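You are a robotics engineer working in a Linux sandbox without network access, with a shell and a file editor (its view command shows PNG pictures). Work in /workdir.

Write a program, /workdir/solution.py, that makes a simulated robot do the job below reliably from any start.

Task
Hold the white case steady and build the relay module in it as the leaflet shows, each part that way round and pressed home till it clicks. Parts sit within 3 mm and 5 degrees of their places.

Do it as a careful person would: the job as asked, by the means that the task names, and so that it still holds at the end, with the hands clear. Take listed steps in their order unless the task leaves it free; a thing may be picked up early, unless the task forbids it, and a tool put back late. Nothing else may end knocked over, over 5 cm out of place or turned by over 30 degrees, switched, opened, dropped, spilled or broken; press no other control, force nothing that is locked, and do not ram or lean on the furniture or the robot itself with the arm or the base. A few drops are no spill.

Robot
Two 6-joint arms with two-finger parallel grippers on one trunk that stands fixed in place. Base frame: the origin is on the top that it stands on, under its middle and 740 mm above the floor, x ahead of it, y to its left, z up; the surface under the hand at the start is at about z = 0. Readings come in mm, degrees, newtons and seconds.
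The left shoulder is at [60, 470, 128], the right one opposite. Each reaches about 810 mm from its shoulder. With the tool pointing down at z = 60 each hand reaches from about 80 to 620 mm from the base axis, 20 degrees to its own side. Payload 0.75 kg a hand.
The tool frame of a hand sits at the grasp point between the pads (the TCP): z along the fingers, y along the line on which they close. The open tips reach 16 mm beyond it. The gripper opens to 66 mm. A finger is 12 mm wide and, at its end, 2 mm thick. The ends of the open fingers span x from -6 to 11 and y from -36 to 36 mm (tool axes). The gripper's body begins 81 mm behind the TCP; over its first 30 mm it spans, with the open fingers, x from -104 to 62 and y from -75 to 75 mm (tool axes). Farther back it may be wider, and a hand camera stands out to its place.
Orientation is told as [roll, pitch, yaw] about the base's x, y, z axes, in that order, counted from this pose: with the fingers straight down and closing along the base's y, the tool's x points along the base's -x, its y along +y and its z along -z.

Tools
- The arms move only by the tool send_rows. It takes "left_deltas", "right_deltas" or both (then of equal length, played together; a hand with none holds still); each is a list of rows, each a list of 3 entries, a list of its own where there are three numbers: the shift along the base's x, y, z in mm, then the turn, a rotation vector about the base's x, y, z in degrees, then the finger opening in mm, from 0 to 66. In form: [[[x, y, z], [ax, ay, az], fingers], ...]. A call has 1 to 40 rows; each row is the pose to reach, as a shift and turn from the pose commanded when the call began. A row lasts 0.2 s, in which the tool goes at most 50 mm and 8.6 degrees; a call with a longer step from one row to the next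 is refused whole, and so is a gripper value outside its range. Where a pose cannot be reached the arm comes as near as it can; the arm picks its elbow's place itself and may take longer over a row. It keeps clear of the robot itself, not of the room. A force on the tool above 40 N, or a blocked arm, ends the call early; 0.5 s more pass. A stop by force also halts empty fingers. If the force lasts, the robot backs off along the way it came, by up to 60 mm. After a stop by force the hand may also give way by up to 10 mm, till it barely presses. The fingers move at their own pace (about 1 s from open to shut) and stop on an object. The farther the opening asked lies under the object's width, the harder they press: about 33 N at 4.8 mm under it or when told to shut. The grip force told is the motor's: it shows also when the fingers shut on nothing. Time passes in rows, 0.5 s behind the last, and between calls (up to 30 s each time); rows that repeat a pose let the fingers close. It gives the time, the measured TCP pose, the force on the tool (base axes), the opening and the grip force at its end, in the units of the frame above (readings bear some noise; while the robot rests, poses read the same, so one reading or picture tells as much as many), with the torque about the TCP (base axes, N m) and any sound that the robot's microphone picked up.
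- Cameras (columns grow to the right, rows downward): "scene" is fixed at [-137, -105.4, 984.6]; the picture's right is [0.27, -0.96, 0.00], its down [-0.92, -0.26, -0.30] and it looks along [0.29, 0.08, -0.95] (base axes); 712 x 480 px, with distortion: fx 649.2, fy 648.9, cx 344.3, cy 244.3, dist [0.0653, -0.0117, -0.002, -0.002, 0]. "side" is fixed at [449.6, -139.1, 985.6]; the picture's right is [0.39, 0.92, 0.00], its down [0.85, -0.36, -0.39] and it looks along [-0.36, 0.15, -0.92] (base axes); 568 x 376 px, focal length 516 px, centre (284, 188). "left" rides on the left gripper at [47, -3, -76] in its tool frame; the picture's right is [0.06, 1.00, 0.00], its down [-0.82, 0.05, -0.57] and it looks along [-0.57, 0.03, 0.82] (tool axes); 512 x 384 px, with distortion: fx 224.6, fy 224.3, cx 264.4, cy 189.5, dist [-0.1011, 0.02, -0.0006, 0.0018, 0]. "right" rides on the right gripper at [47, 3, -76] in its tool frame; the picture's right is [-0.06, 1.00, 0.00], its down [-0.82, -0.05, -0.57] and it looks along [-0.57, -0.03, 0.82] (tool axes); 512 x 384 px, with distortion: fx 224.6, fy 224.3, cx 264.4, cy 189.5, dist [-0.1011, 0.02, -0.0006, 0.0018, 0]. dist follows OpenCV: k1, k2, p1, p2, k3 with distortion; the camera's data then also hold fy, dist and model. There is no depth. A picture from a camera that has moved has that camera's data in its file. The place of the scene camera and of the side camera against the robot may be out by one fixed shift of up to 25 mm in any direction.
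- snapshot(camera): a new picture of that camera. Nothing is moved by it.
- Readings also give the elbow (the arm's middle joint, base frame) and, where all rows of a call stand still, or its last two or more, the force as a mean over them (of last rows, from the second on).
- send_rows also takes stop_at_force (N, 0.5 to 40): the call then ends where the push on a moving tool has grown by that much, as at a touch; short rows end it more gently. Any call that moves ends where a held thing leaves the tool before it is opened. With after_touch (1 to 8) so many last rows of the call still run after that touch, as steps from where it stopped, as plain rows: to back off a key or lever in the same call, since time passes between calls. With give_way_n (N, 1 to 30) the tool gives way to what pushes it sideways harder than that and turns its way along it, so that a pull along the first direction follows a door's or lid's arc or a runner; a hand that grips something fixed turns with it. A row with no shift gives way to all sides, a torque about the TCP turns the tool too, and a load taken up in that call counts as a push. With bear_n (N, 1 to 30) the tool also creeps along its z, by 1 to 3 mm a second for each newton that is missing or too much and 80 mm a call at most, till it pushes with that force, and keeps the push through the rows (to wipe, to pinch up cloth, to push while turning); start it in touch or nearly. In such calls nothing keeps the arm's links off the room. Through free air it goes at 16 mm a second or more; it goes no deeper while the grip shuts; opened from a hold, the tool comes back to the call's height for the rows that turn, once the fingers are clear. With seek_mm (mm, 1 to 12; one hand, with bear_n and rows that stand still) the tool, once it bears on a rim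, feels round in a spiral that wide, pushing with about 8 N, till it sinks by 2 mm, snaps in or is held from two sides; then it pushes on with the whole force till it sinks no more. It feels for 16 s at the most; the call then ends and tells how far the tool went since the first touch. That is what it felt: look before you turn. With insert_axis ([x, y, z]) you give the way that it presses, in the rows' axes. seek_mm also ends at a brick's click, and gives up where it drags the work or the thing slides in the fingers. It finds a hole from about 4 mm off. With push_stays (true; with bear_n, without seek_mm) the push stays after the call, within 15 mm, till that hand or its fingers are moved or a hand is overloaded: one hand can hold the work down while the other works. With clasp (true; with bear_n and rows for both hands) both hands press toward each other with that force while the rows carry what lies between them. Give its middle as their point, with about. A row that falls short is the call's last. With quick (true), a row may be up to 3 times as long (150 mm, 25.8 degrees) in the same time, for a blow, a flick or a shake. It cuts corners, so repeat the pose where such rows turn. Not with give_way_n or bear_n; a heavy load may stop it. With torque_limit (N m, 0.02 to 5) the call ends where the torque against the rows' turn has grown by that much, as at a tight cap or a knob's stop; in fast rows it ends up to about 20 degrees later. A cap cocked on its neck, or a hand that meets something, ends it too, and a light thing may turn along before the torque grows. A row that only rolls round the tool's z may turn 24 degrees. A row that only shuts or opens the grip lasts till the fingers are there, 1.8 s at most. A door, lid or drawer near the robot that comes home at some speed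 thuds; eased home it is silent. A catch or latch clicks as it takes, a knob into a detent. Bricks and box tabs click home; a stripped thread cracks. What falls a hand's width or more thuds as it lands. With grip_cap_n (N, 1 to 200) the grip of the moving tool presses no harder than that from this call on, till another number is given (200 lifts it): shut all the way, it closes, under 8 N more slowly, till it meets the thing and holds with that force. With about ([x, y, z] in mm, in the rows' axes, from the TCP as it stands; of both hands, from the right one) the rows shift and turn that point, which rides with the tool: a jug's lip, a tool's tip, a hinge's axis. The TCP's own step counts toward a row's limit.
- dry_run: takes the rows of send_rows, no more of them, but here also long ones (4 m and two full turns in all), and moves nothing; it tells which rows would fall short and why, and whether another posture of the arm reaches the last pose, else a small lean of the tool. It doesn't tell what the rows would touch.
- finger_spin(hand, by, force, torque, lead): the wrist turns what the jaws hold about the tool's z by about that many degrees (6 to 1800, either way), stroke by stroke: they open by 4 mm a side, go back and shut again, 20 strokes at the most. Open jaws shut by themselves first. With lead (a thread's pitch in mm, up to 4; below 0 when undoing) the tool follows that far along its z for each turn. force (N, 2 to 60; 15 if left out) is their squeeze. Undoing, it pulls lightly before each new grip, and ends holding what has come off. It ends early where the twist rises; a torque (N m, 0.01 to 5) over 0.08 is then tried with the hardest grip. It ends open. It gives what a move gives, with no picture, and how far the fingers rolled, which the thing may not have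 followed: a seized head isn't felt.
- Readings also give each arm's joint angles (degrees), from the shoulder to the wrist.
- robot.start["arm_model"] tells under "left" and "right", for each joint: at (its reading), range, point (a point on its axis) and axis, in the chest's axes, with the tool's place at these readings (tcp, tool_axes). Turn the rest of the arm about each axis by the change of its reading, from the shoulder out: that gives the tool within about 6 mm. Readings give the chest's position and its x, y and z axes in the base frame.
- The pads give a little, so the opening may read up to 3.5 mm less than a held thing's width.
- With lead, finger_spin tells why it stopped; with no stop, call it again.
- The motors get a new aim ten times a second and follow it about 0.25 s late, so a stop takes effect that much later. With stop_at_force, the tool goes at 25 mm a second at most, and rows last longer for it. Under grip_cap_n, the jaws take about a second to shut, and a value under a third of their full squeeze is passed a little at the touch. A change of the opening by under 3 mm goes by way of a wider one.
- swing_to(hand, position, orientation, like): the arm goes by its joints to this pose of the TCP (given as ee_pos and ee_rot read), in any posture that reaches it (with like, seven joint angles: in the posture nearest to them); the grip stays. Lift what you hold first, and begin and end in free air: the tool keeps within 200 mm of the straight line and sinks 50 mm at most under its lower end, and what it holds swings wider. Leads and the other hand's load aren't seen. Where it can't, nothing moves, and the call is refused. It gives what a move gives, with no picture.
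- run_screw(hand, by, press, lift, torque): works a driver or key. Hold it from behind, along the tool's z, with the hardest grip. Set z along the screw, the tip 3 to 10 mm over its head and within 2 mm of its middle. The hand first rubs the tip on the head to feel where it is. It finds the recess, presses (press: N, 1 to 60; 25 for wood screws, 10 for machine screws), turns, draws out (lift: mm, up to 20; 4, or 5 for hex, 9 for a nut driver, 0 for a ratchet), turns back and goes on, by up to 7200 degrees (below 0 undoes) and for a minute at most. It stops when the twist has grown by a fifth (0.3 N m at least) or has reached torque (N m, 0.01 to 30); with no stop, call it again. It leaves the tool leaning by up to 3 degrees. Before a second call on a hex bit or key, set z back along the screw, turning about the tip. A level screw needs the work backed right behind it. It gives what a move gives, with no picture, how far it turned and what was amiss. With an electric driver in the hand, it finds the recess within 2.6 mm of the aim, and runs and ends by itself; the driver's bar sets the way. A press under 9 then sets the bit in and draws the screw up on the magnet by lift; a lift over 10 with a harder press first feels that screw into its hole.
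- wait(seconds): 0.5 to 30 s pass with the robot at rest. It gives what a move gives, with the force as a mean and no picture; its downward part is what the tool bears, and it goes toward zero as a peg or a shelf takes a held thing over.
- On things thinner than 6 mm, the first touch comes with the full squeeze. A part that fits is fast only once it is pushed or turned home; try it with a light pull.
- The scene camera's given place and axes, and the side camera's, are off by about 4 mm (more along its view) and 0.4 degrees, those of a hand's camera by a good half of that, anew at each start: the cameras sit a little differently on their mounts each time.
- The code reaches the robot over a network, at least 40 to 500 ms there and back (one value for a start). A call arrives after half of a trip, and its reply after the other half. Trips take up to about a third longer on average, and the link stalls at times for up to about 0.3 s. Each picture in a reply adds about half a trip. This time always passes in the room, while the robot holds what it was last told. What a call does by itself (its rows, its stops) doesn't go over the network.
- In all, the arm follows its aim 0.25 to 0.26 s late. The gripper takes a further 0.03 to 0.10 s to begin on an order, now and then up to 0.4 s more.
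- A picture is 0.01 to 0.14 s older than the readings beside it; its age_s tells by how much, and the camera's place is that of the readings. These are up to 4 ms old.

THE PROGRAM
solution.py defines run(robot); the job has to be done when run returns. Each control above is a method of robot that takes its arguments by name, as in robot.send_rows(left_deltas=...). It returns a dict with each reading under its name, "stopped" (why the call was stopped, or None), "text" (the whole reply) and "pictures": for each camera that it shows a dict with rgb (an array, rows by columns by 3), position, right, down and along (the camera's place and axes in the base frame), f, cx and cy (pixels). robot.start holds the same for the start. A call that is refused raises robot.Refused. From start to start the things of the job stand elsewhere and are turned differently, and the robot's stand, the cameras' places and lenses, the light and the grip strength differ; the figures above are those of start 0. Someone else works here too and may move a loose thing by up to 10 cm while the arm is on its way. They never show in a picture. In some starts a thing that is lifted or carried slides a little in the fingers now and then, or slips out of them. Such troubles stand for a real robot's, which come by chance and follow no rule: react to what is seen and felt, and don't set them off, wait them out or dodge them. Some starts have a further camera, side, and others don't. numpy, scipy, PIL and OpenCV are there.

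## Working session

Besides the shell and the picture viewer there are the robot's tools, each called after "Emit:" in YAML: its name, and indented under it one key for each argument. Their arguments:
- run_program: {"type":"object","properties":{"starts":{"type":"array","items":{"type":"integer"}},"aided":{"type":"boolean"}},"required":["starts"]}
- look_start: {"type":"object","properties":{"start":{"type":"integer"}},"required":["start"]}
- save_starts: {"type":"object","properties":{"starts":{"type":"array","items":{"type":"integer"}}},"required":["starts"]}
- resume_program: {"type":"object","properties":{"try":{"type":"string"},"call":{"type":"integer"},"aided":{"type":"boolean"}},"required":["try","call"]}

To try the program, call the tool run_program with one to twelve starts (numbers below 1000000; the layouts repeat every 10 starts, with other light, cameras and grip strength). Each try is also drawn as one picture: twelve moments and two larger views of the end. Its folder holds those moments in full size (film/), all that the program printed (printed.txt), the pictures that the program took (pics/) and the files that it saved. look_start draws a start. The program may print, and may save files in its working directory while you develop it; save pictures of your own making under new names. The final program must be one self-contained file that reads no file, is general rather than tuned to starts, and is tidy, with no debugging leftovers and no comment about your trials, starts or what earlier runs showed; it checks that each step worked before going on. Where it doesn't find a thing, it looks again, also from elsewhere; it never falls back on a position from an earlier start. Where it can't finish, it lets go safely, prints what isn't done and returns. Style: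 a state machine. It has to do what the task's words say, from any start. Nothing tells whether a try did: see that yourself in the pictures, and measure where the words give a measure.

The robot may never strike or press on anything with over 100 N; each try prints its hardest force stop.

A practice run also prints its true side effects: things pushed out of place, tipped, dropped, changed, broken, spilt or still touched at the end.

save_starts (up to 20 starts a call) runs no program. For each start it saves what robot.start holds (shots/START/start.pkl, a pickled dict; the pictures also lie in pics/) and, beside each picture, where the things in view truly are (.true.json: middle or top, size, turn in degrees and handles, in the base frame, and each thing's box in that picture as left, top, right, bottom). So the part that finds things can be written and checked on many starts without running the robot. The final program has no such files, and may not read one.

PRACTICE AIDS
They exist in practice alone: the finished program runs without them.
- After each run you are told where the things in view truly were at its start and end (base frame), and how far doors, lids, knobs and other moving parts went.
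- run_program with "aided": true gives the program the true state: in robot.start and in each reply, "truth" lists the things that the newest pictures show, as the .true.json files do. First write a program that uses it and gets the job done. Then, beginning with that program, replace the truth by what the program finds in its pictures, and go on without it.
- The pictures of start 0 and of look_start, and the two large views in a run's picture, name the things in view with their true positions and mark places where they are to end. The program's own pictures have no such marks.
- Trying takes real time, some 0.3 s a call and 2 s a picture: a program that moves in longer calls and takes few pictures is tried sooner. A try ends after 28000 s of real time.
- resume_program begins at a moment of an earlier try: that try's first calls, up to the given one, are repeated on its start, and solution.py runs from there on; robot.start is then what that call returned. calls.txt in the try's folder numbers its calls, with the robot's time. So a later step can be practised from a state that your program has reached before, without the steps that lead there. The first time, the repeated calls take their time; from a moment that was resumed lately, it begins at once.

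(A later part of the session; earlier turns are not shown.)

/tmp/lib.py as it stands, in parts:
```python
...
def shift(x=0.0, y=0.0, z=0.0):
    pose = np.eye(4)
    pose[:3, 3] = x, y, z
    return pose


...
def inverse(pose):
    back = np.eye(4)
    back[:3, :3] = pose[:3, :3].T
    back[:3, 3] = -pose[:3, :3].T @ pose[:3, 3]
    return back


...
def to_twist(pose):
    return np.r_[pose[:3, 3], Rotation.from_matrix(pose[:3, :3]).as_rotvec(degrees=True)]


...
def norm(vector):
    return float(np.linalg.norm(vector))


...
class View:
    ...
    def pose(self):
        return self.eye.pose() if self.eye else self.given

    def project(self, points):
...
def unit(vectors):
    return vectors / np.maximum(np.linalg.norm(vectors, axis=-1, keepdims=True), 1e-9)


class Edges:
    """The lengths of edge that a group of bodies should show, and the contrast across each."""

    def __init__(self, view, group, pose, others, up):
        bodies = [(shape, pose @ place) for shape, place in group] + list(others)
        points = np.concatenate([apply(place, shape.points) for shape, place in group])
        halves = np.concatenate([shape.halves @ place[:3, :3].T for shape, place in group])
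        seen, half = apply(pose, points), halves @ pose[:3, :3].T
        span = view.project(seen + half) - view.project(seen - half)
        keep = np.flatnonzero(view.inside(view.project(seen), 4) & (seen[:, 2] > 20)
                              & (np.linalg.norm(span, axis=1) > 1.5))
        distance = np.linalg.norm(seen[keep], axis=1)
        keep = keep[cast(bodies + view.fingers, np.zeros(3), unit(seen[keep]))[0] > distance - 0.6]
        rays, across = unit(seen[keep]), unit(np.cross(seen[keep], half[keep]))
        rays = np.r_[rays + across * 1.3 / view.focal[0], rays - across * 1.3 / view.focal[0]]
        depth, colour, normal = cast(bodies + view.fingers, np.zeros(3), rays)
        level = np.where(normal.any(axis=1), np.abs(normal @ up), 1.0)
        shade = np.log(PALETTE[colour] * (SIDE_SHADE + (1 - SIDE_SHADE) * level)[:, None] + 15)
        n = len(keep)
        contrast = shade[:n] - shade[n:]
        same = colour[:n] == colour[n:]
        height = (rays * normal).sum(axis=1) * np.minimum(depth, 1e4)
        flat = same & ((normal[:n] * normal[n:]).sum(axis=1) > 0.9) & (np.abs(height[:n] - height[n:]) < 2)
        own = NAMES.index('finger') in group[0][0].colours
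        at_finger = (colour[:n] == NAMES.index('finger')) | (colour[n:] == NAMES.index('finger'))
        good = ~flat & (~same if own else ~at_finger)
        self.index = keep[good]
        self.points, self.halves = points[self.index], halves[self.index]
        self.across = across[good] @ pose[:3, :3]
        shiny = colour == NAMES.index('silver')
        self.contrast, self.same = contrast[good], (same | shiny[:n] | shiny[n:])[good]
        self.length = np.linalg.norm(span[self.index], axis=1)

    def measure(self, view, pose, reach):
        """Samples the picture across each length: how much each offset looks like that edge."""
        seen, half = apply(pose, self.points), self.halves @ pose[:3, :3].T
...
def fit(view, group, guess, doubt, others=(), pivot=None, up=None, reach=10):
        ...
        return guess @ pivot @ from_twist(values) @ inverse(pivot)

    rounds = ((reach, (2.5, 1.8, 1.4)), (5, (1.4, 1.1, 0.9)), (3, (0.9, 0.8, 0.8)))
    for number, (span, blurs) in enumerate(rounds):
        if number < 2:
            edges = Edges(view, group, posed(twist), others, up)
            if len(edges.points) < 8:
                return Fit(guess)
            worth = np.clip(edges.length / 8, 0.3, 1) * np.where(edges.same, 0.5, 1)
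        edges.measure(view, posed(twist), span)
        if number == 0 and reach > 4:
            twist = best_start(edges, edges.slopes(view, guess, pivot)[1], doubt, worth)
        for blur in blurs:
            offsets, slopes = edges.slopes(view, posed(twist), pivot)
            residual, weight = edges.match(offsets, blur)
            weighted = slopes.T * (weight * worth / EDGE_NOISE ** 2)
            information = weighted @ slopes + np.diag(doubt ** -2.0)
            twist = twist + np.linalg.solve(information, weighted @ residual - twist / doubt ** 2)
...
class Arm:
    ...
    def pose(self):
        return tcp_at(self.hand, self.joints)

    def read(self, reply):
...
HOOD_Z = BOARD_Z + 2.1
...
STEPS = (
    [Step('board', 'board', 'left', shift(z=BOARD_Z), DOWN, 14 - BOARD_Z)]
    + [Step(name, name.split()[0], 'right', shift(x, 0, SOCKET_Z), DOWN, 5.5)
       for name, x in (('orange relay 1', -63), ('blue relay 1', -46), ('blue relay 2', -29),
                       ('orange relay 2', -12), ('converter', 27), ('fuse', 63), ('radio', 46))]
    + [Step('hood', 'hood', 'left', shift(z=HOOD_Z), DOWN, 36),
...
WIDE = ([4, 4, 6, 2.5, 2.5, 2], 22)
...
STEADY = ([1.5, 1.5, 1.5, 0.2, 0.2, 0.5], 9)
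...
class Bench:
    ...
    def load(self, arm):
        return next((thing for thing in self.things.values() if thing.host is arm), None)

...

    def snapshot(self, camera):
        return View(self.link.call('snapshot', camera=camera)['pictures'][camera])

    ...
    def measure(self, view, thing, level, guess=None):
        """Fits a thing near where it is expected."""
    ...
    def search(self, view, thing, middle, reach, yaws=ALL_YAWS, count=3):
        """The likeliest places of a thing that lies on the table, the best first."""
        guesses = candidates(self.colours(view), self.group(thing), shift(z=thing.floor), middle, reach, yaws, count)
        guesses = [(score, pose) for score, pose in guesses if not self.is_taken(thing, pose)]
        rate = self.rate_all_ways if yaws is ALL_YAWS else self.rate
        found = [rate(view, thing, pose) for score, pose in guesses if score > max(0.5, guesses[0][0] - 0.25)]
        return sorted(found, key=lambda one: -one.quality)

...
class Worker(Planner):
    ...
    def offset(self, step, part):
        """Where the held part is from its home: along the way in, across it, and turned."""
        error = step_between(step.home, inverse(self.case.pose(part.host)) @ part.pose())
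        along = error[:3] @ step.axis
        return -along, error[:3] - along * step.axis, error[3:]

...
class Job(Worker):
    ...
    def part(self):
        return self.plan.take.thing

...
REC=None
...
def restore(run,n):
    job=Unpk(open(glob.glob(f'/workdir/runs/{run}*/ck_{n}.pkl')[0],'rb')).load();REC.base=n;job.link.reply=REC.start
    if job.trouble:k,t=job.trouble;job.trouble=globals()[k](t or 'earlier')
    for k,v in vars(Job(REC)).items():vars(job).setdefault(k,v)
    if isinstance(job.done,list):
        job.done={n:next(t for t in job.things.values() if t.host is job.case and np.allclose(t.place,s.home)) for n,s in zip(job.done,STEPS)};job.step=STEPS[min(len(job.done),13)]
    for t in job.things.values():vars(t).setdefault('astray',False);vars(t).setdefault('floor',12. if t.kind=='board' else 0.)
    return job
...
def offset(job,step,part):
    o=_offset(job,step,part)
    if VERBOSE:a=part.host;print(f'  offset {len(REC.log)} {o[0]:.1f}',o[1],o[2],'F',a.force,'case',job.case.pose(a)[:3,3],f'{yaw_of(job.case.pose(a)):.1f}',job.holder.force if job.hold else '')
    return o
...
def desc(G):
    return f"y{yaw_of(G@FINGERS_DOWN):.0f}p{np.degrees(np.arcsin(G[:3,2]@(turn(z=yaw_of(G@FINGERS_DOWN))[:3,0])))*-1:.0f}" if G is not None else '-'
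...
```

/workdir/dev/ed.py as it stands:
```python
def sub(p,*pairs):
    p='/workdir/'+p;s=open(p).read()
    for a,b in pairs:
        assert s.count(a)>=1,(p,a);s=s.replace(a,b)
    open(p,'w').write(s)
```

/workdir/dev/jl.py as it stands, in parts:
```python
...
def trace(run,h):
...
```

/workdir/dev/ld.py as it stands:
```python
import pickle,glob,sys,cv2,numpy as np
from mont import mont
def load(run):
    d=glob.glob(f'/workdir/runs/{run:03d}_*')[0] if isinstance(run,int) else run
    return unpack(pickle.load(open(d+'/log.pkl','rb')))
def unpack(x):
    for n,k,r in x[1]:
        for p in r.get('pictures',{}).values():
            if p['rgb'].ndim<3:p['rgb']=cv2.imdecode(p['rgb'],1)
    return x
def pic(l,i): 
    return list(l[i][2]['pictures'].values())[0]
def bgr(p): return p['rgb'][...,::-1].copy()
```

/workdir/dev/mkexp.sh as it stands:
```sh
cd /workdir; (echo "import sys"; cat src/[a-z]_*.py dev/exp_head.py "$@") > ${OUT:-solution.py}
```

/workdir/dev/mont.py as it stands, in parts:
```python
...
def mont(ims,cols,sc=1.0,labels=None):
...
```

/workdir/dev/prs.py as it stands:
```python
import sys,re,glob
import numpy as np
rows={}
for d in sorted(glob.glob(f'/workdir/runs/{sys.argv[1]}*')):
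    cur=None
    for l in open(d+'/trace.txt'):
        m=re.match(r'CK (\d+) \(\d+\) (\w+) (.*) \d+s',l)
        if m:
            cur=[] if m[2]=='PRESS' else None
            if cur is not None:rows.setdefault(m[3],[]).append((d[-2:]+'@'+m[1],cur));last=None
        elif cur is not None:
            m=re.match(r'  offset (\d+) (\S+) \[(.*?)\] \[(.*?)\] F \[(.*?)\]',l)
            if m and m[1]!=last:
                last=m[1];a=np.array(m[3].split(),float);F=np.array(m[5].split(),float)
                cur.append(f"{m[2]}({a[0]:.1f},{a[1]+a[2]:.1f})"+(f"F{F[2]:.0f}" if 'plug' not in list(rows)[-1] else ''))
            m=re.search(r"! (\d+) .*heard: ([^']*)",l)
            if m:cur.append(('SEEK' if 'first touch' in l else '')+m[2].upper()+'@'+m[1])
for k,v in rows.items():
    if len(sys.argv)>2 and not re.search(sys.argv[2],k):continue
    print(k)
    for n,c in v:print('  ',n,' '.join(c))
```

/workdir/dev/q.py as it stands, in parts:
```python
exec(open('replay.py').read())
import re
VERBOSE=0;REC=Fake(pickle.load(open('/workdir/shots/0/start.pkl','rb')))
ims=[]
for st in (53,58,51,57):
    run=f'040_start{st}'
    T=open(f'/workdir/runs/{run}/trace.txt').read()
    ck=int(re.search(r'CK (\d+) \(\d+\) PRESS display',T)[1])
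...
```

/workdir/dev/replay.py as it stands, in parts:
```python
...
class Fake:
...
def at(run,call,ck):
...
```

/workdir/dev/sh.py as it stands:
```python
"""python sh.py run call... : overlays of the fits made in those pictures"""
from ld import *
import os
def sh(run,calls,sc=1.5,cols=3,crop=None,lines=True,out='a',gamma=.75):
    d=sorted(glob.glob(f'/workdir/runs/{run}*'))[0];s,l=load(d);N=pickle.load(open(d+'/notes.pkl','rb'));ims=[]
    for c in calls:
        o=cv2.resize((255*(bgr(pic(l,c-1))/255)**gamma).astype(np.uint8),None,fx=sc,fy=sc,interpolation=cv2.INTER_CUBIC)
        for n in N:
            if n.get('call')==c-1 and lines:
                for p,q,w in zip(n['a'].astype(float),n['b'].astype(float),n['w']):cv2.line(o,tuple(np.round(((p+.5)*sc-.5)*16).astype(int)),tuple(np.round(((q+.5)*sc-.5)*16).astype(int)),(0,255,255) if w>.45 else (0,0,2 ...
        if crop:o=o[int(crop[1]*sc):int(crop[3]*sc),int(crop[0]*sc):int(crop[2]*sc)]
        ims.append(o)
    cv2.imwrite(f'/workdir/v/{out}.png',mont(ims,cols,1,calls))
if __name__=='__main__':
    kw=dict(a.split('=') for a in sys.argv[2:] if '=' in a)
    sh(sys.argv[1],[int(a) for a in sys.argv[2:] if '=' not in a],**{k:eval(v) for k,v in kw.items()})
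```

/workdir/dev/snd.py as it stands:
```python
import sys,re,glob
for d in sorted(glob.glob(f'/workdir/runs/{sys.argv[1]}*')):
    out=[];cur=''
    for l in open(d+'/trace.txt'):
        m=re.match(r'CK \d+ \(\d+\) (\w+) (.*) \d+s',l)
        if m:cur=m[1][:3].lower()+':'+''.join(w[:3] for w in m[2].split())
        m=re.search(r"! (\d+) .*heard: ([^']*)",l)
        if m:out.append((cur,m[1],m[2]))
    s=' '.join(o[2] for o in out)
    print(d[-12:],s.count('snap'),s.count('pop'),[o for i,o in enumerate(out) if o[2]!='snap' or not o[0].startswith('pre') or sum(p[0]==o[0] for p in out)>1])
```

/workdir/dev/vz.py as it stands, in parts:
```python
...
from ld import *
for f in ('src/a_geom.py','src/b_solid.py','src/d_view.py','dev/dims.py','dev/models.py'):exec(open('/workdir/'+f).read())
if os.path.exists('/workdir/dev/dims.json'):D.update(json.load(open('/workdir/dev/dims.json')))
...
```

View /workdir/v/a.png

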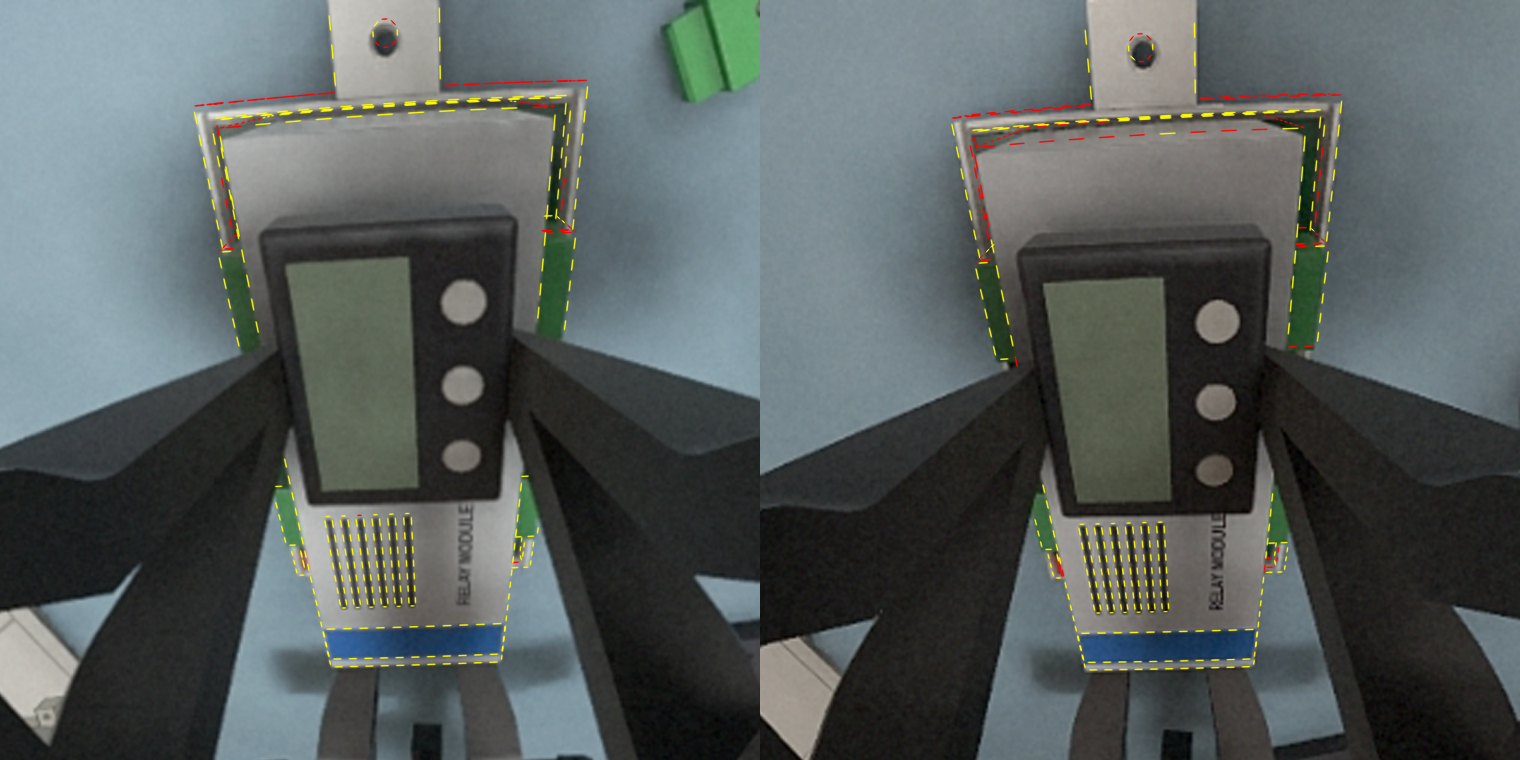

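```bash
cd /workdir/dev; python3 - <<'E'
from ed import sub
sub('src/d_view.py',("""        self.length = np.linalg.norm(span[self.index], axis=1)
""","""        self.length = np.linalg.norm(span[self.index], axis=1)
        self.worth = (np.clip(self.length / 8, 0.3, 1) * np.where(self.same, 0.5, 1)
                      / crowding(view.project(seen[self.index]), span[self.index]))
"""),
("""class Edges:""",'''def crowding(middles, spans):
    """How many of the lengths lie on top of each one in the picture, itself included."""
    ways, apart = unit(spans), middles - middles[:, None]
    along = np.abs((apart * ways[:, None]).sum(axis=2))
    across = np.abs(apart[..., 0] * ways[:, 1:] - apart[..., 1] * ways[:, :1])
    overlap = np.clip(1 - along / np.linalg.norm(spans, axis=1), 0, 1)
    return (overlap * np.exp(-0.5 * (across / CROWD) ** 2) * (np.abs(ways @ ways.T) > 0.97)).sum(axis=1)


CROWD = 1.2


class Edges:'''),
("""            worth = np.clip(edges.length / 8, 0.3, 1) * np.where(edges.same, 0.5, 1)
""","""            worth = edges.worth
"""))
E
OUT=/tmp/lib.py sh mkexp.sh; cat > seat2.py <<'E'
"""refit the last aligned view; seat offset that would have been read at RELEASE"""
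exec(open('replay.py').read())
import re
VERBOSE=0;REC=Fake(pickle.load(open('/workdir/shots/0/start.pkl','rb')))
R={}
_l={}
def logof(run):
    if run not in _l:_l.clear();_l[run]=load(sorted(glob.glob(f'/workdir/runs/{run}*'))[0])
    return _l[run]
for st in range(50,60):
    run=f'040_start{st}';T=open(f'/workdir/runs/{run}/trace.txt').read();s,l=logof(run)
    for step in STEPS[1:10]:
        if step.hides_case:continue
        ck=int(re.search(rf'CK (\d+) \(\d+\) PRESS {step.name}',T)[1]);rk=int(re.search(rf'CK (\d+) \(\d+\) RELEASE {step.name}',T)[1])
        c=max(i+1 for i in range(ck) if l[i][0]=='snapshot')
        j2=restore(run,rk);seat=j2.offset(j2.step,j2.part)
        job,view=at(run,c,(run,ck));arm=view.eye.arm
        if 'hood' in job.done:job.things['hood'].place=shift(z=HOOD_Z)
        g=job.case.pose(arm);p=job.part.pose();H=step.home@shift(z=3)
        d=job.measure(view,job.part,([1,.3,1.5,.3,1,.3],6));dp=(inverse(g)@d.seen)[:3,3]-(inverse(g)@p)[:3,3]
        for CROWD in (.01,1.2,2.):
            f=job.measure(view,job.case,WIDE);f=job.measure(view,job.case,STEADY,f.seen);e=to_twist(inverse(g@H)@f.seen@H)
            R.setdefault((step.name,desc(job.plan.take.grasp).split('p')[0].replace('-',''),CROWD),[]).append([*(seat[1][:2]-e[:2]+dp[:2]*(step.kind=='display')),f.support])
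for k,v in sorted(R.items()):v=np.array(v);print(k,len(v),v.mean(0).round(2).tolist(),v.std(0)[:2].round(2).tolist())
E
timeout 570 python3 seat2.py
```

```text
('blue relay 1', 'y180', 0.01) 10 [-0.8, -0.17, 0.75] [0.94, 0.42]
('blue relay 1', 'y180', 1.2) 10 [-0.8, -0.17, 0.77] [0.93, 0.42]
('blue relay 1', 'y180', 2.0) 10 [-0.8, -0.18, 0.77] [0.93, 0.42]
('blue relay 2', 'y180', 0.01) 10 [-0.52, -0.05, 0.75] [0.62, 0.29]
('blue relay 2', 'y180', 1.2) 10 [-0.53, -0.05, 0.75] [0.61, 0.29]
('blue relay 2', 'y180', 2.0) 10 [-0.53, -0.06, 0.75] [0.61, 0.29]
('converter', 'y0', 0.01) 4 [-0.36, 0.35, 0.65] [0.1, 0.31]
('converter', 'y0', 1.2) 4 [-0.4, 0.34, 0.65] [0.08, 0.31]
('converter', 'y0', 2.0) 4 [-0.39, 0.35, 0.66] [0.08, 0.32]
('converter', 'y180', 0.01) 6 [0.06, -0.03, 0.8] [0.52, 0.3]
('converter', 'y180', 1.2) 6 [0.1, -0.02, 0.81] [0.54, 0.3]
('converter', 'y180', 2.0) 6 [0.11, -0.02, 0.81] [0.53, 0.3]
('display', 'y0', 0.01) 4 [-0.05, 0.31, 0.79] [0.17, 0.26]
('display', 'y0', 1.2) 4 [-0.05, 0.31, 0.82] [0.17, 0.25]
('display', 'y0', 2.0) 4 [-0.05, 0.32, 0.84] [0.17, 0.25]
('display', 'y180', 0.01) 6 [-1.99, -0.05, 0.79] [0.66, 0.27]
('display', 'y180', 1.2) 6 [0.21, -0.07, 0.85] [0.31, 0.27]
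('display', 'y180', 2.0) 6 [0.21, -0.07, 0.85] [0.31, 0.27]
('fuse', 'y0', 0.01) 4 [0.3, 0.08, 0.64] [0.16, 0.41]
('fuse', 'y0', 1.2) 4 [0.3, 0.09, 0.64] [0.23, 0.41]
('fuse', 'y0', 2.0) 4 [0.31, 0.09, 0.65] [0.22, 0.41]
('fuse', 'y180', 0.01) 6 [-0.39, -0.05, 0.79] [0.53, 0.51]
('fuse', 'y180', 1.2) 6 [-0.4, -0.03, 0.78] [0.52, 0.51]
('fuse', 'y180', 2.0) 6 [-0.42, -0.04, 0.79] [0.51, 0.51]
('orange relay 1', 'y180', 0.01) 10 [-0.91, 0.21, 0.77] [1.03, 0.52]
('orange relay 1', 'y180', 1.2) 10 [-0.93, 0.21, 0.79] [1.02, 0.52]
('orange relay 1', 'y180', 2.0) 10 [-0.93, 0.21, 0.79] [1.02, 0.52]
('orange relay 2', 'y0', 0.01) 1 [-0.65, 0.82, 0.78] [0.0, 0.0]
('orange relay 2', 'y0', 1.2) 1 [-0.63, 0.82, 0.79] [0.0, 0.0]
('orange relay 2', 'y0', 2.0) 1 [-0.63, 0.83, 0.8] [0.0, 0.0]
('orange relay 2', 'y180', 0.01) 9 [-0.17, 0.16, 0.79] [0.36, 0.45]
('orange relay 2', 'y180', 1.2) 9 [-0.19, 0.17, 0.8] [0.36, 0.45]
('orange relay 2', 'y180', 2.0) 9 [-0.2, 0.17, 0.8] [0.36, 0.45]
('radio', 'y0', 0.01) 4 [0.17, 0.33, 0.66] [0.31, 0.26]
('radio', 'y0', 1.2) 4 [0.16, 0.33, 0.67] [0.3, 0.26]
('radio', 'y0', 2.0) 4 [0.19, 0.33, 0.68] [0.3, 0.26]
('radio', 'y180', 0.01) 6 [0.19, 0.55, 0.78] [0.24, 0.51]
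('radio', 'y180', 1.2) 6 [0.2, 0.55, 0.78] [0.25, 0.51]
('radio', 'y180', 2.0) 6 [0.19, 0.55, 0.79] [0.25, 0.51]
```

```bash
cd /workdir/dev; sed -i 's/^CROWD = 1.2/CROWD = 1.5/' ../src/d_view.py; python3 prs.py 040 "display|hood|board|orange relay 1|radio" | cut -c1-170; python3 snd.py 040; grep -H -E "^[A-Z_]+:|sit right" ../runs/040*/printed.txt | grep -v start53 | cut -c9-200
```

```text
board
   50@57 9.7(0.3,-0.1)F-6 0.9(-0.1,0.1)F6 SNAP@60
   51@59 8.1(-0.3,0.6) SNAP@61
   52@70 8.7(-0.2,0.4) -0.2(-0.9,0.4) SNAP@73
   53@69 9.5(0.6,0.4) SNAP@71
   54@73 9.6(-0.1,-0.3) SNAP@75
   55@61 9.0(0.2,0.3) -0.3(-0.0,-0.3) SNAP@64
   56@55 7.3(-0.6,0.0) 0.2(-0.1,-0.8) SNAP@58
   57@81 8.1(0.5,0.0) SNAP@83
   58@71 9.6(0.9,0.1) 0.3(-0.1,-0.4) SNAP@74
   59@92 9.1(0.5,0.0) SNAP@94
orange relay 1
   50@103 8.7(-0.1,0.2)F0 3.1(-0.7,1.0)F11 SNAP@106
   51@95 8.0(0.6,0.1) 2.4(-0.6,0.2) SNAP@98
   52@109 9.6(0.2,-0.4) 3.8(0.5,0.5) SEEKSNAP@112
   53@104 9.0(-0.5,0.0) 3.0(-1.3,0.0) SNAP@107
   54@112 8.2(-0.0,-0.1) 3.8(0.2,0.2) SEEKSNAP@115
   55@99 9.1(-0.1,0.4) 2.8(0.0,-0.2) SNAP@102
   56@95 7.8(0.6,-0.3) 4.6(-1.0,0.9) SEEKSNAP@98
   57@128 7.6(-0.2,0.1) 4.4(-1.0,0.4) SEEKSNAP@131
   58@107 8.5(-0.4,-0.1) 2.7(-1.0,-0.4) SNAP@110
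   59@129 8.7(-0.3,0.1) 2.9(-0.6,0.0) SNAP@132
radio
   50@267 8.3(-0.4,0.4)F0 1.0(-0.1,0.4)F9 SNAP@270
   51@261 9.1(-0.3,0.3) 1.9(0.6,0.8) SNAP@264
   52@283 8.6(0.0,0.0) 2.7(0.5,0.5) SNAP@286
   53@261 8.0(-0.2,0.1) 1.9(0.0,1.2) SNAP@264
   54@276 8.3(-0.2,-0.2) 2.2(-0.5,0.5) SNAP@279
   55@286 9.4(-0.1,-0.2) 3.3(0.4,1.1) SNAP@289
   56@257 7.6(0.5,-0.4) 2.2(0.5,0.6) SNAP@260
   57@298 8.3(-0.0,-0.2) 2.0(-0.3,0.3) SNAP@301
   58@261 8.6(-0.5,0.2) 2.1(0.3,0.3) SNAP@264
   59@290 8.4(-0.4,0.0) 2.1(0.3,0.6) SNAP@293
hood
   50@317 38.7(0.2,0.4)F-4 SNAP@319
   51@308 37.9(0.0,0.5) 2.3(-2.7,-0.7) 1.4(-2.2,-0.8) SEEKSNAP@313
   52@325 38.9(-0.0,0.0) SNAP@327
   53@301 39.0(0.1,-0.1) SNAP@303
   54@324 39.7(0.2,-0.5) SNAP@326
   55@336 40.2(-0.5,0.1) 6.3(2.5,0.1) 5.0(1.6,0.2) SNAP@340
   56@300 38.0(-0.0,-0.4) SNAP@302
   57@336 38.9(-0.2,-0.3) SNAP@338
   58@306 39.2(0.2,0.1) SNAP@308
   59@334 40.2(0.4,0.4) SNAP@336
display
   50@374 10.0(-0.8,-0.4)F-2 SNAP@376
   51@374 11.3(-1.1,-0.5) SNAP@376
   52@375 9.7(0.5,-0.2) 6.5(-1.5,0.9) SEEKSNAP@378
   53@338 10.2(-0.2,0.3) 4.6(-3.3,0.4) POP@341 3.2(-3.4,0.3) SEEKSNAP@343 -1.3(-3.6,0.0)
   53@355 -1.4(-0.9,0.1) -1.5(-1.0,0.1) -1.6(-0.9,0.0) POP@358 SEEKSNAP@359 -2.0(0.7,-0.5)
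   54@372 8.2(0.2,-0.1) SNAP@374
   55@388 10.1(0.2,-0.1) 6.4(0.4,0.4) SEEKSNAP@391
   56@343 10.5(-0.0,0.2) SNAP@345
   57@380 10.0(-0.1,-0.4) SNAP@382
   58@353 10.7(-0.1,-0.2) 1.6(-2.1,0.1) SNAP, POP, POP@356 0.3(-2.7,-0.1)
   58@367 -0.3(-0.3,0.0) -0.5(-0.4,-0.1) -0.5(-0.4,-0.2) POP@370 SEEKSNAP@371 -0.4(0.1,0.0)
   59@376 9.9(-0.4,-0.2) SNAP@378
/040_start50 14 0 []
/040_start51 14 0 []
/040_start52 14 0 []
/040_start53 15 2 [('pre:dis', '341', 'pop'), ('pre:dis', '343', 'snap'), ('pre:dis', '358', 'pop'), ('pre:dis', '359', 'snap'), ('rel:frorigplu', '610', 'snap')]
/040_start54 14 0 []
/040_start55 14 0 []
/040_start56 14 0 []
/040_start57 14 0 []
/040_start58 17 3 [('pre:dis', '356', 'snap, pop, pop'), ('rel:dis', '357', 'snap'), ('pre:dis', '370', 'pop'), ('pre:dis', '371', 'snap'), ('rel:frorigplu', '545', 'snap')]
/040_start59 14 0 []
040_start50/printed.txt:RELAY: the plug 2 has moved
040_start51/printed.txt:PRESS: the plug 4 did not click home
040_start52/printed.txt:PRESS: the plug 1 did not click home
040_start52/printed.txt:ALIGN: the case is not where it was
040_start52/printed.txt:PRESS: the plug 3 did not click home
040_start54/printed.txt:FIND: no free way for the left arm
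040_start54/printed.txt:PRESS: the plug 4 did not click home
040_start55/printed.txt:ALIGN: the plug 1 would not line up
040_start55/printed.txt:PRESS: the plug 3 did not click home
040_start56/printed.txt:RELAY: the right arm was held up: out of reach
040_start56/printed.txt:PICK: the plug 4 has moved
040_start57/printed.txt:PICK: swing_to was refused: it found no way there; nothing moved
040_start57/printed.txt:PRESS: the plug 4 did not click home
040_start58/printed.txt:HOLD: the case is not where it was
040_start59/printed.txt:RELAY: the plug 3 is not where it was
```

```bash
cd /workdir/runs; for x in "50 RELAY:" "52 ALIGN:" "54 FIND:" "55 ALIGN:" "56 RELAY:" "56 PICK:" "57 PICK:" "58 HOLD:" "59 RELAY:"; do set -- $x; echo "=== $x"; grep -B9 -A1 "^$2" 040_start$1/trace.txt | cut -c1-175; done
```

```text
=== 50 RELAY:
   see 530 case sup 0.82 n 563 [ 0.4 -1.8 -2.4 -4.   0.4 -0.8] tilt 1.0 z 0.1
   see 530 plug 3 sup 0.92 n 54 [-0.  -1.1  0.1  0.  -0.   0.1] tilt 1.0 z 16.8
CK 530 (530) CHOOSE front right plug 1349s
  ! 531 ['every row is in reach']
  ! 532 ["right hand would fall short: row 1 (row 1: the arm would meet the robot's body; short by 10.0 mm and 1.0 degrees; no clear posture reaches the last pose from here; i
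  ! 533 ['every row is in reach']
CK 533 (533) RELAY back right plug 1352s
   rate 541 right plug 2 q 0.00 sup 0.00 at [  60. -202.    0.] -65 tilt 0.0
   rate 541 right plug 2 q 0.84 sup 0.94 at [  13. -176.   -0.] -72 tilt 1.7
RELAY: the plug 2 has moved
CK 541 (541) RECOVER back right plug 1395s
=== 52 ALIGN:
   see 461 case sup 0.90 n 151 [-0.2  0.8 -0.2  0.2 -0.2 -0.1] tilt 0.7 z -0.6
CK 465 (465) PICK front left plug 1523s
CK 465 (465) ALIGN front left plug 1523s
   see 467 plug 1 sup 0.69 n 97 [-0. -0. -0.  0.  0. -0.] tilt 0.4 z 48.4
   rate 467 right case q 0.50 sup 0.67 at [179.  27.  -0.] -51 tilt 0.4
   rate 467 right case q 0.51 sup 0.68 at [179.  27.  -0.] -51 tilt 0.4
   see 469 plug 1 sup 0.70 n 97 [ 0.   0.   0.   0.1  0.  -0. ] tilt 0.3 z 11.4
   see 469 case sup 0.49 n 169 [ 0.4  0.4 -0.8 -0.2  0.  -0. ] tilt 0.3 z -2.0
   see 469 case sup 0.49 n 170 [-0.  -0.1 -1.1 -1.1  0.5  0.4] tilt 1.2 z -2.3
ALIGN: the case is not where it was
CK 469 (469) RECOVER front left plug 1554s
=== 54 FIND:
   rate 16 side hood q 0.13 sup 0.42 at [-11. -28.  20.] 122 tilt 2.4
   rate 18 right hood q 0.00 sup 0.00 at [   9. -105.    0.] 127 tilt 0.0
   rate 18 right hood q 0.08 sup 0.20 at [-26. -28.  -0.] -170 tilt 0.8
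   rate 18 right hood q 0.07 sup 0.14 at [-61.  44.   0.] 142 tilt 2.2
   rate 20 left hood q 0.03 sup 0.04 at [-120.  122.   11.] -137 tilt 2.0
   rate 20 left hood q 0.18 sup 0.30 at [ 10. -19.   6.] -60 tilt 3.2
   rate 20 left hood q 0.05 sup 0.10 at [-114.  -93.   -4.] -95 tilt 1.6
   rate 20 left hood q 0.05 sup 0.10 at [ 83. 123.   7.] -71 tilt 0.7
   rate 20 left hood q 0.11 sup 0.36 at [ -0. -68.  -5.] -104 tilt 2.2
FIND: no free way for the left arm
CK 20 (20) RECOVER board 70s
=== 55 ALIGN:
   see 474 plug 1 sup 0.90 n 56 [ 0.   0.1  0.   0.   0.  -0. ] tilt 0.6 z 16.8
   see 474 case sup 0.66 n 254 [ 0.1  0.5  0.2  0.1  0.1 -0. ] tilt 1.3 z -0.5
  offset 474 11.7 [-1.5  0.   3.3] [-0.7  0.3 -0.7] F [  1.1 -19.5  -1.1] case [174.2  29.7  -0.5] -108.5 [ 0.7 -1.3  0.2]
   see 478 plug 1 sup 0.89 n 56 [-0.   0.1  0.1  0.   0.   0. ] tilt 1.7 z 9.4
   see 478 case sup 0.60 n 246 [ 0.2 -0.3  0.2  0.1 -0.  -0. ] tilt 1.5 z -0.4
  offset 478 11.1 [ 1.2  0.  -4.2] [ 0.1 -0.4  0.2] F [  1.4 -15.4   0.3] case [173.9  29.6  -0.4] -108.6 [ 0.7 -0.4  0.3]
   see 482 plug 1 sup 0.89 n 56 [-0.   0.1  0.1  0.   0.  -0. ] tilt 1.3 z 11.1
   see 482 case sup 0.61 n 244 [ 0.1 -0.2  0.2  0.2 -0.  -0.1] tilt 1.6 z -0.1
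  offset 482 11.3 [-0.2  0.  -2.5] [-0.3  0.2  0.4] F [-1.2 -0.2  0.3] case [173.7  29.6  -0.1] -108.7 [ 0.4 -0.8 -0.4]
ALIGN: the plug 1 would not line up
CK 485 (485) RECOVER front left plug 1550s
=== 56 RELAY:
  ! 438 ["left hand would fall short: row 1 (row 1: the arm would meet the robot's body; short by 142.0 mm and 15.0 degrees; no clear posture reaches the last pose from here; 
  ! 439 ['left hand would fall short: row 1 (row 1: the arm would meet the other arm; short by 144.0 mm and 15.0 degrees; no clear posture reaches the last pose from here; it 
  ! 440 ['every row is in reach']
CK 440 (440) RELAY front right plug 1233s
   rate 448 right plug 2 q 0.81 sup 0.93 at [   6. -299.    3.] 82 tilt 0.3
   rate 448 right plug 2 q 0.24 sup 0.37 at [   5. -299.  -13.] 174 tilt 1.1
   rate 448 right plug 2 q 0.53 sup 0.65 at [   6. -299.    6.] -97 tilt 5.3
   rate 448 right plug 2 q 0.24 sup 0.37 at [   6. -299.  -10.] -9 tilt 2.2
  ! 449 ["right hand out of reach, approached as far as the arm can: row 4 (row 4: the arm would meet the robot's body; short by 13.0 mm and 0.0 degrees)"]
RELAY: the right arm was held up: out of reach
CK 449 (449) RECOVER front right plug 1254s
=== 56 PICK:
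  plan 9 take 11 plug 4 y90p-24 hold 16 y0p-50 x (-89.3, 0)
CK 638 (638) HOLD back left plug 1814s
   rate 643 left case q 0.73 sup 0.82 at [180.  -3.   1.] -84 tilt 0.3
   see 645 case sup 0.84 n 135 [ 0.8  0.5 -0.3  0.1 -0.5  0. ] tilt 0.3 z 0.3
CK 648 (648) PICK back left plug 1832s
   rate 650 right plug 4 q 0.28 sup 0.38 at [  87. -129.    5.] 8 tilt 1.7
   rate 650 right plug 4 q 0.36 sup 0.42 at [  88. -127.    2.] 95 tilt 0.8
   rate 650 right plug 4 q 0.30 sup 0.40 at [  83. -122.   -5.] -176 tilt 2.5
   rate 650 right plug 4 q 0.76 sup 0.83 at [  88. -125.   -0.] -89 tilt 3.0
PICK: the plug 4 has moved
CK 650 (650) RECOVER back left plug 1845s
=== 57 PICK:
  offset 130 4.4 [-1.   0.4  0. ] [ 0.1  0.6 -0.1] F [-0.2  3.4 11.7] case [153.9  53.3  -0.3] -105.0 [-0.6 -1.1 -0.3]
  ! 131 ['the right tool went since the first touch: [0.9, 1.4, -6.8]', 'heard: snap', 'stopped in row 3 (right hand): it sank and bears again, or is held from two sides; the 
CK 131 (131) RELEASE orange relay 1 379s
   see 135 case sup 0.85 n 171 [-1.2  1.  -0.7 -0.2 -0.1  0.2] tilt 0.4 z -0.9
   see 135 orange relay 1 sup 0.92 n 46 [ 0.1  0.2 -0.   0.1  0.4  0.1] tilt 0.8 z 11.9
CK 135 (135) CHOOSE orange relay 1 386s
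  plan 13 take 14 blue relay 1 y180p-24 hold 15 y180p22 x (-89.3, 0)
CK 135 (135) HOLD blue relay 1 386s
CK 135 (135) PICK blue relay 1 386s
PICK: swing_to was refused: it found no way there; nothing moved
CK 135 (135) RECOVER blue relay 1 387s
=== 58 HOLD:
   see 642 plug 3 sup 0.76 n 100 [ 0.   0.   0.1 -0.2  0.  -0. ] tilt 3.2 z 49.6
   see 644 plug 3 sup 0.81 n 100 [ 0.  -0.1 -0.1 -0.   0.  -0. ] tilt 0.8 z 102.8
   rate 644 right case q 0.69 sup 0.82 at [181.  10.  -0.] -102 tilt 0.8
CK 649 (649) CHOOSE back right plug 1503s
  plan 9 take 16 plug 3 y-90p-0 hold 13 y180p-54 x (89.3, 0)
CK 649 (649) HOLD back right plug 1503s
   rate 654 right case q 0.79 sup 0.85 at [172.  10.  -2.] -101 tilt 1.0
   see 656 case sup 0.48 n 133 [-1.3 -2.6  1.5  0.8 -0.2 -0.7] tilt 0.5 z -1.3
   see 656 case sup 0.50 n 132 [-1.2 -0.7  1.5  0.7 -0.1 -0.4] tilt 0.5 z -1.3
HOLD: the case is not where it was
CK 656 (656) RECOVER back right plug 1515s
=== 59 RELAY:
  ! 559 ['every row is in reach']
  ! 560 ['every row is in reach']
CK 560 (560) RELAY back right plug 1833s
   rate 568 right plug 3 q 0.81 sup 0.91 at [  95. -252.    2.] 70 tilt 2.1
   rate 568 right plug 3 q 0.30 sup 0.40 at [  98. -251.    9.] 160 tilt 0.6
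   rate 568 right plug 3 q 0.45 sup 0.52 at [  95. -251.   -1.] -111 tilt 2.4
   rate 568 right plug 3 q 0.43 sup 0.53 at [  99. -251.   10.] -21 tilt 0.8
   see 570 plug 3 sup 0.02 n 110 [-0.6 -1.8 -0.5 -0.  -0.   0. ] tilt 2.2 z 1.2
   see 570 plug 3 sup 0.03 n 110 [-0.9 -3.9 -2.8  0.1  0.  -0.1] tilt 2.1 z -1.1
RELAY: the plug 3 is not where it was
CK 570 (570) RECOVER back right plug 1866s
```

```bash
cd /workdir/dev; python3 - <<'E'
from sh import *
ims=[]
for run,c in (('040_start52',469),('040_start58',656),('040_start59',568),('040_start59',570),('040_start56',448),('040_start55',478)):
    sh(run,[c],sc=1.3,cols=1,out='t');ims.append(cv2.imread('/workdir/v/t.png'))
cv2.imwrite('/workdir/v/a.png',mont(ims,3,1))
E
head -40 ../runs/040_start54/trace.txt | cut -c1-150 | tail -32
```

```text
   rate 10 scene tray q 0.10 sup 0.18 at [293. 342.   1.] 50 tilt 1.4
   rate 10 scene tray q 0.11 sup 0.17 at [328. 390.   7.] 41 tilt 2.4
   rate 10 side tray q 0.66 sup 0.79 at [ 209. -268.    3.] -80 tilt 0.6
   rate 10 side tray q 0.11 sup 0.57 at [ 212. -274.    6.] 101 tilt 0.5
   rate 12 right tray q 0.67 sup 0.80 at [ 185. -242.    2.] -82 tilt 2.8
   rate 12 right tray q 0.12 sup 0.44 at [ 185. -240.    3.] 98 tilt 0.2
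   rate 12 scene case q 0.59 sup 0.74 at [146.  22.   0.] -53 tilt 1.7
   rate 12 scene case q 0.40 sup 0.72 at [146.  22.   0.] 126 tilt 1.3
   rate 12 scene case q 0.10 sup 0.16 at [19. 38.  4.] 70 tilt 3.3
   rate 12 scene case q 0.02 sup 0.06 at [-109. -360.    1.] 133 tilt 0.2
   rate 12 scene case q 0.13 sup 0.22 at [133. 177.   3.] 49 tilt 4.3
   rate 12 side case q 0.74 sup 0.85 at [146.  34.  -4.] -56 tilt 0.3
   rate 12 side case q 0.49 sup 0.81 at [147.  33.  -4.] 124 tilt 0.3
   rate 12 side case q 0.24 sup 0.48 at [194. 352.  23.] 80 tilt 3.2
   rate 12 side case q 0.20 sup 0.37 at [192. 353.   9.] -101 tilt 5.1
   rate 14 left case q 0.69 sup 0.77 at [139.  13.   6.] -56 tilt 4.3
   rate 14 left case q 0.47 sup 0.76 at [139.  13.   6.] 124 tilt 4.5
   rate 14 left case q 0.16 sup 0.24 at [92. 23.  8.] 34 tilt 3.3
   rate 14 left case q 0.13 sup 0.20 at [ 23. -90.   2.] -101 tilt 0.6
   rate 14 left case q 0.08 sup 0.13 at [188. -23.   5.] -168 tilt 0.8
   rate 14 left case q 0.08 sup 0.15 at [122. -35.  -1.] 8 tilt 3.5
   rate 14 scene board q 0.10 sup 0.21 at [45. 99.  7.] -132 tilt 2.4
   rate 14 scene board q 0.15 sup 0.33 at [189. 262.  21.] -130 tilt 1.9
   rate 14 scene board q 0.15 sup 0.31 at [221. 305.   4.] -126 tilt 3.1
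   rate 14 side board q 0.61 sup 0.73 at [-21. 270.  11.] -69 tilt 0.9
   rate 14 side board q 0.58 sup 0.74 at [-22. 268.   9.] 111 tilt 2.5
   rate 14 side board q 0.13 sup 0.21 at [  8. -43.  16.] -77 tilt 4.7
   rate 16 left board q 0.58 sup 0.78 at [-20. 253.  15.] -67 tilt 1.7
   rate 16 left board q 0.44 sup 0.61 at [-20. 253.  15.] 114 tilt 2.3
   rate 16 scene hood q 0.33 sup 0.45 at [87. -7.  3.] -42 tilt 5.5
   rate 16 scene hood q 0.19 sup 0.42 at [ 88. -12.   5.] 138 tilt 4.0
   rate 16 scene hood q 0.15 sup 0.24 at [73. 32. -1.] -79 tilt 1.6
```

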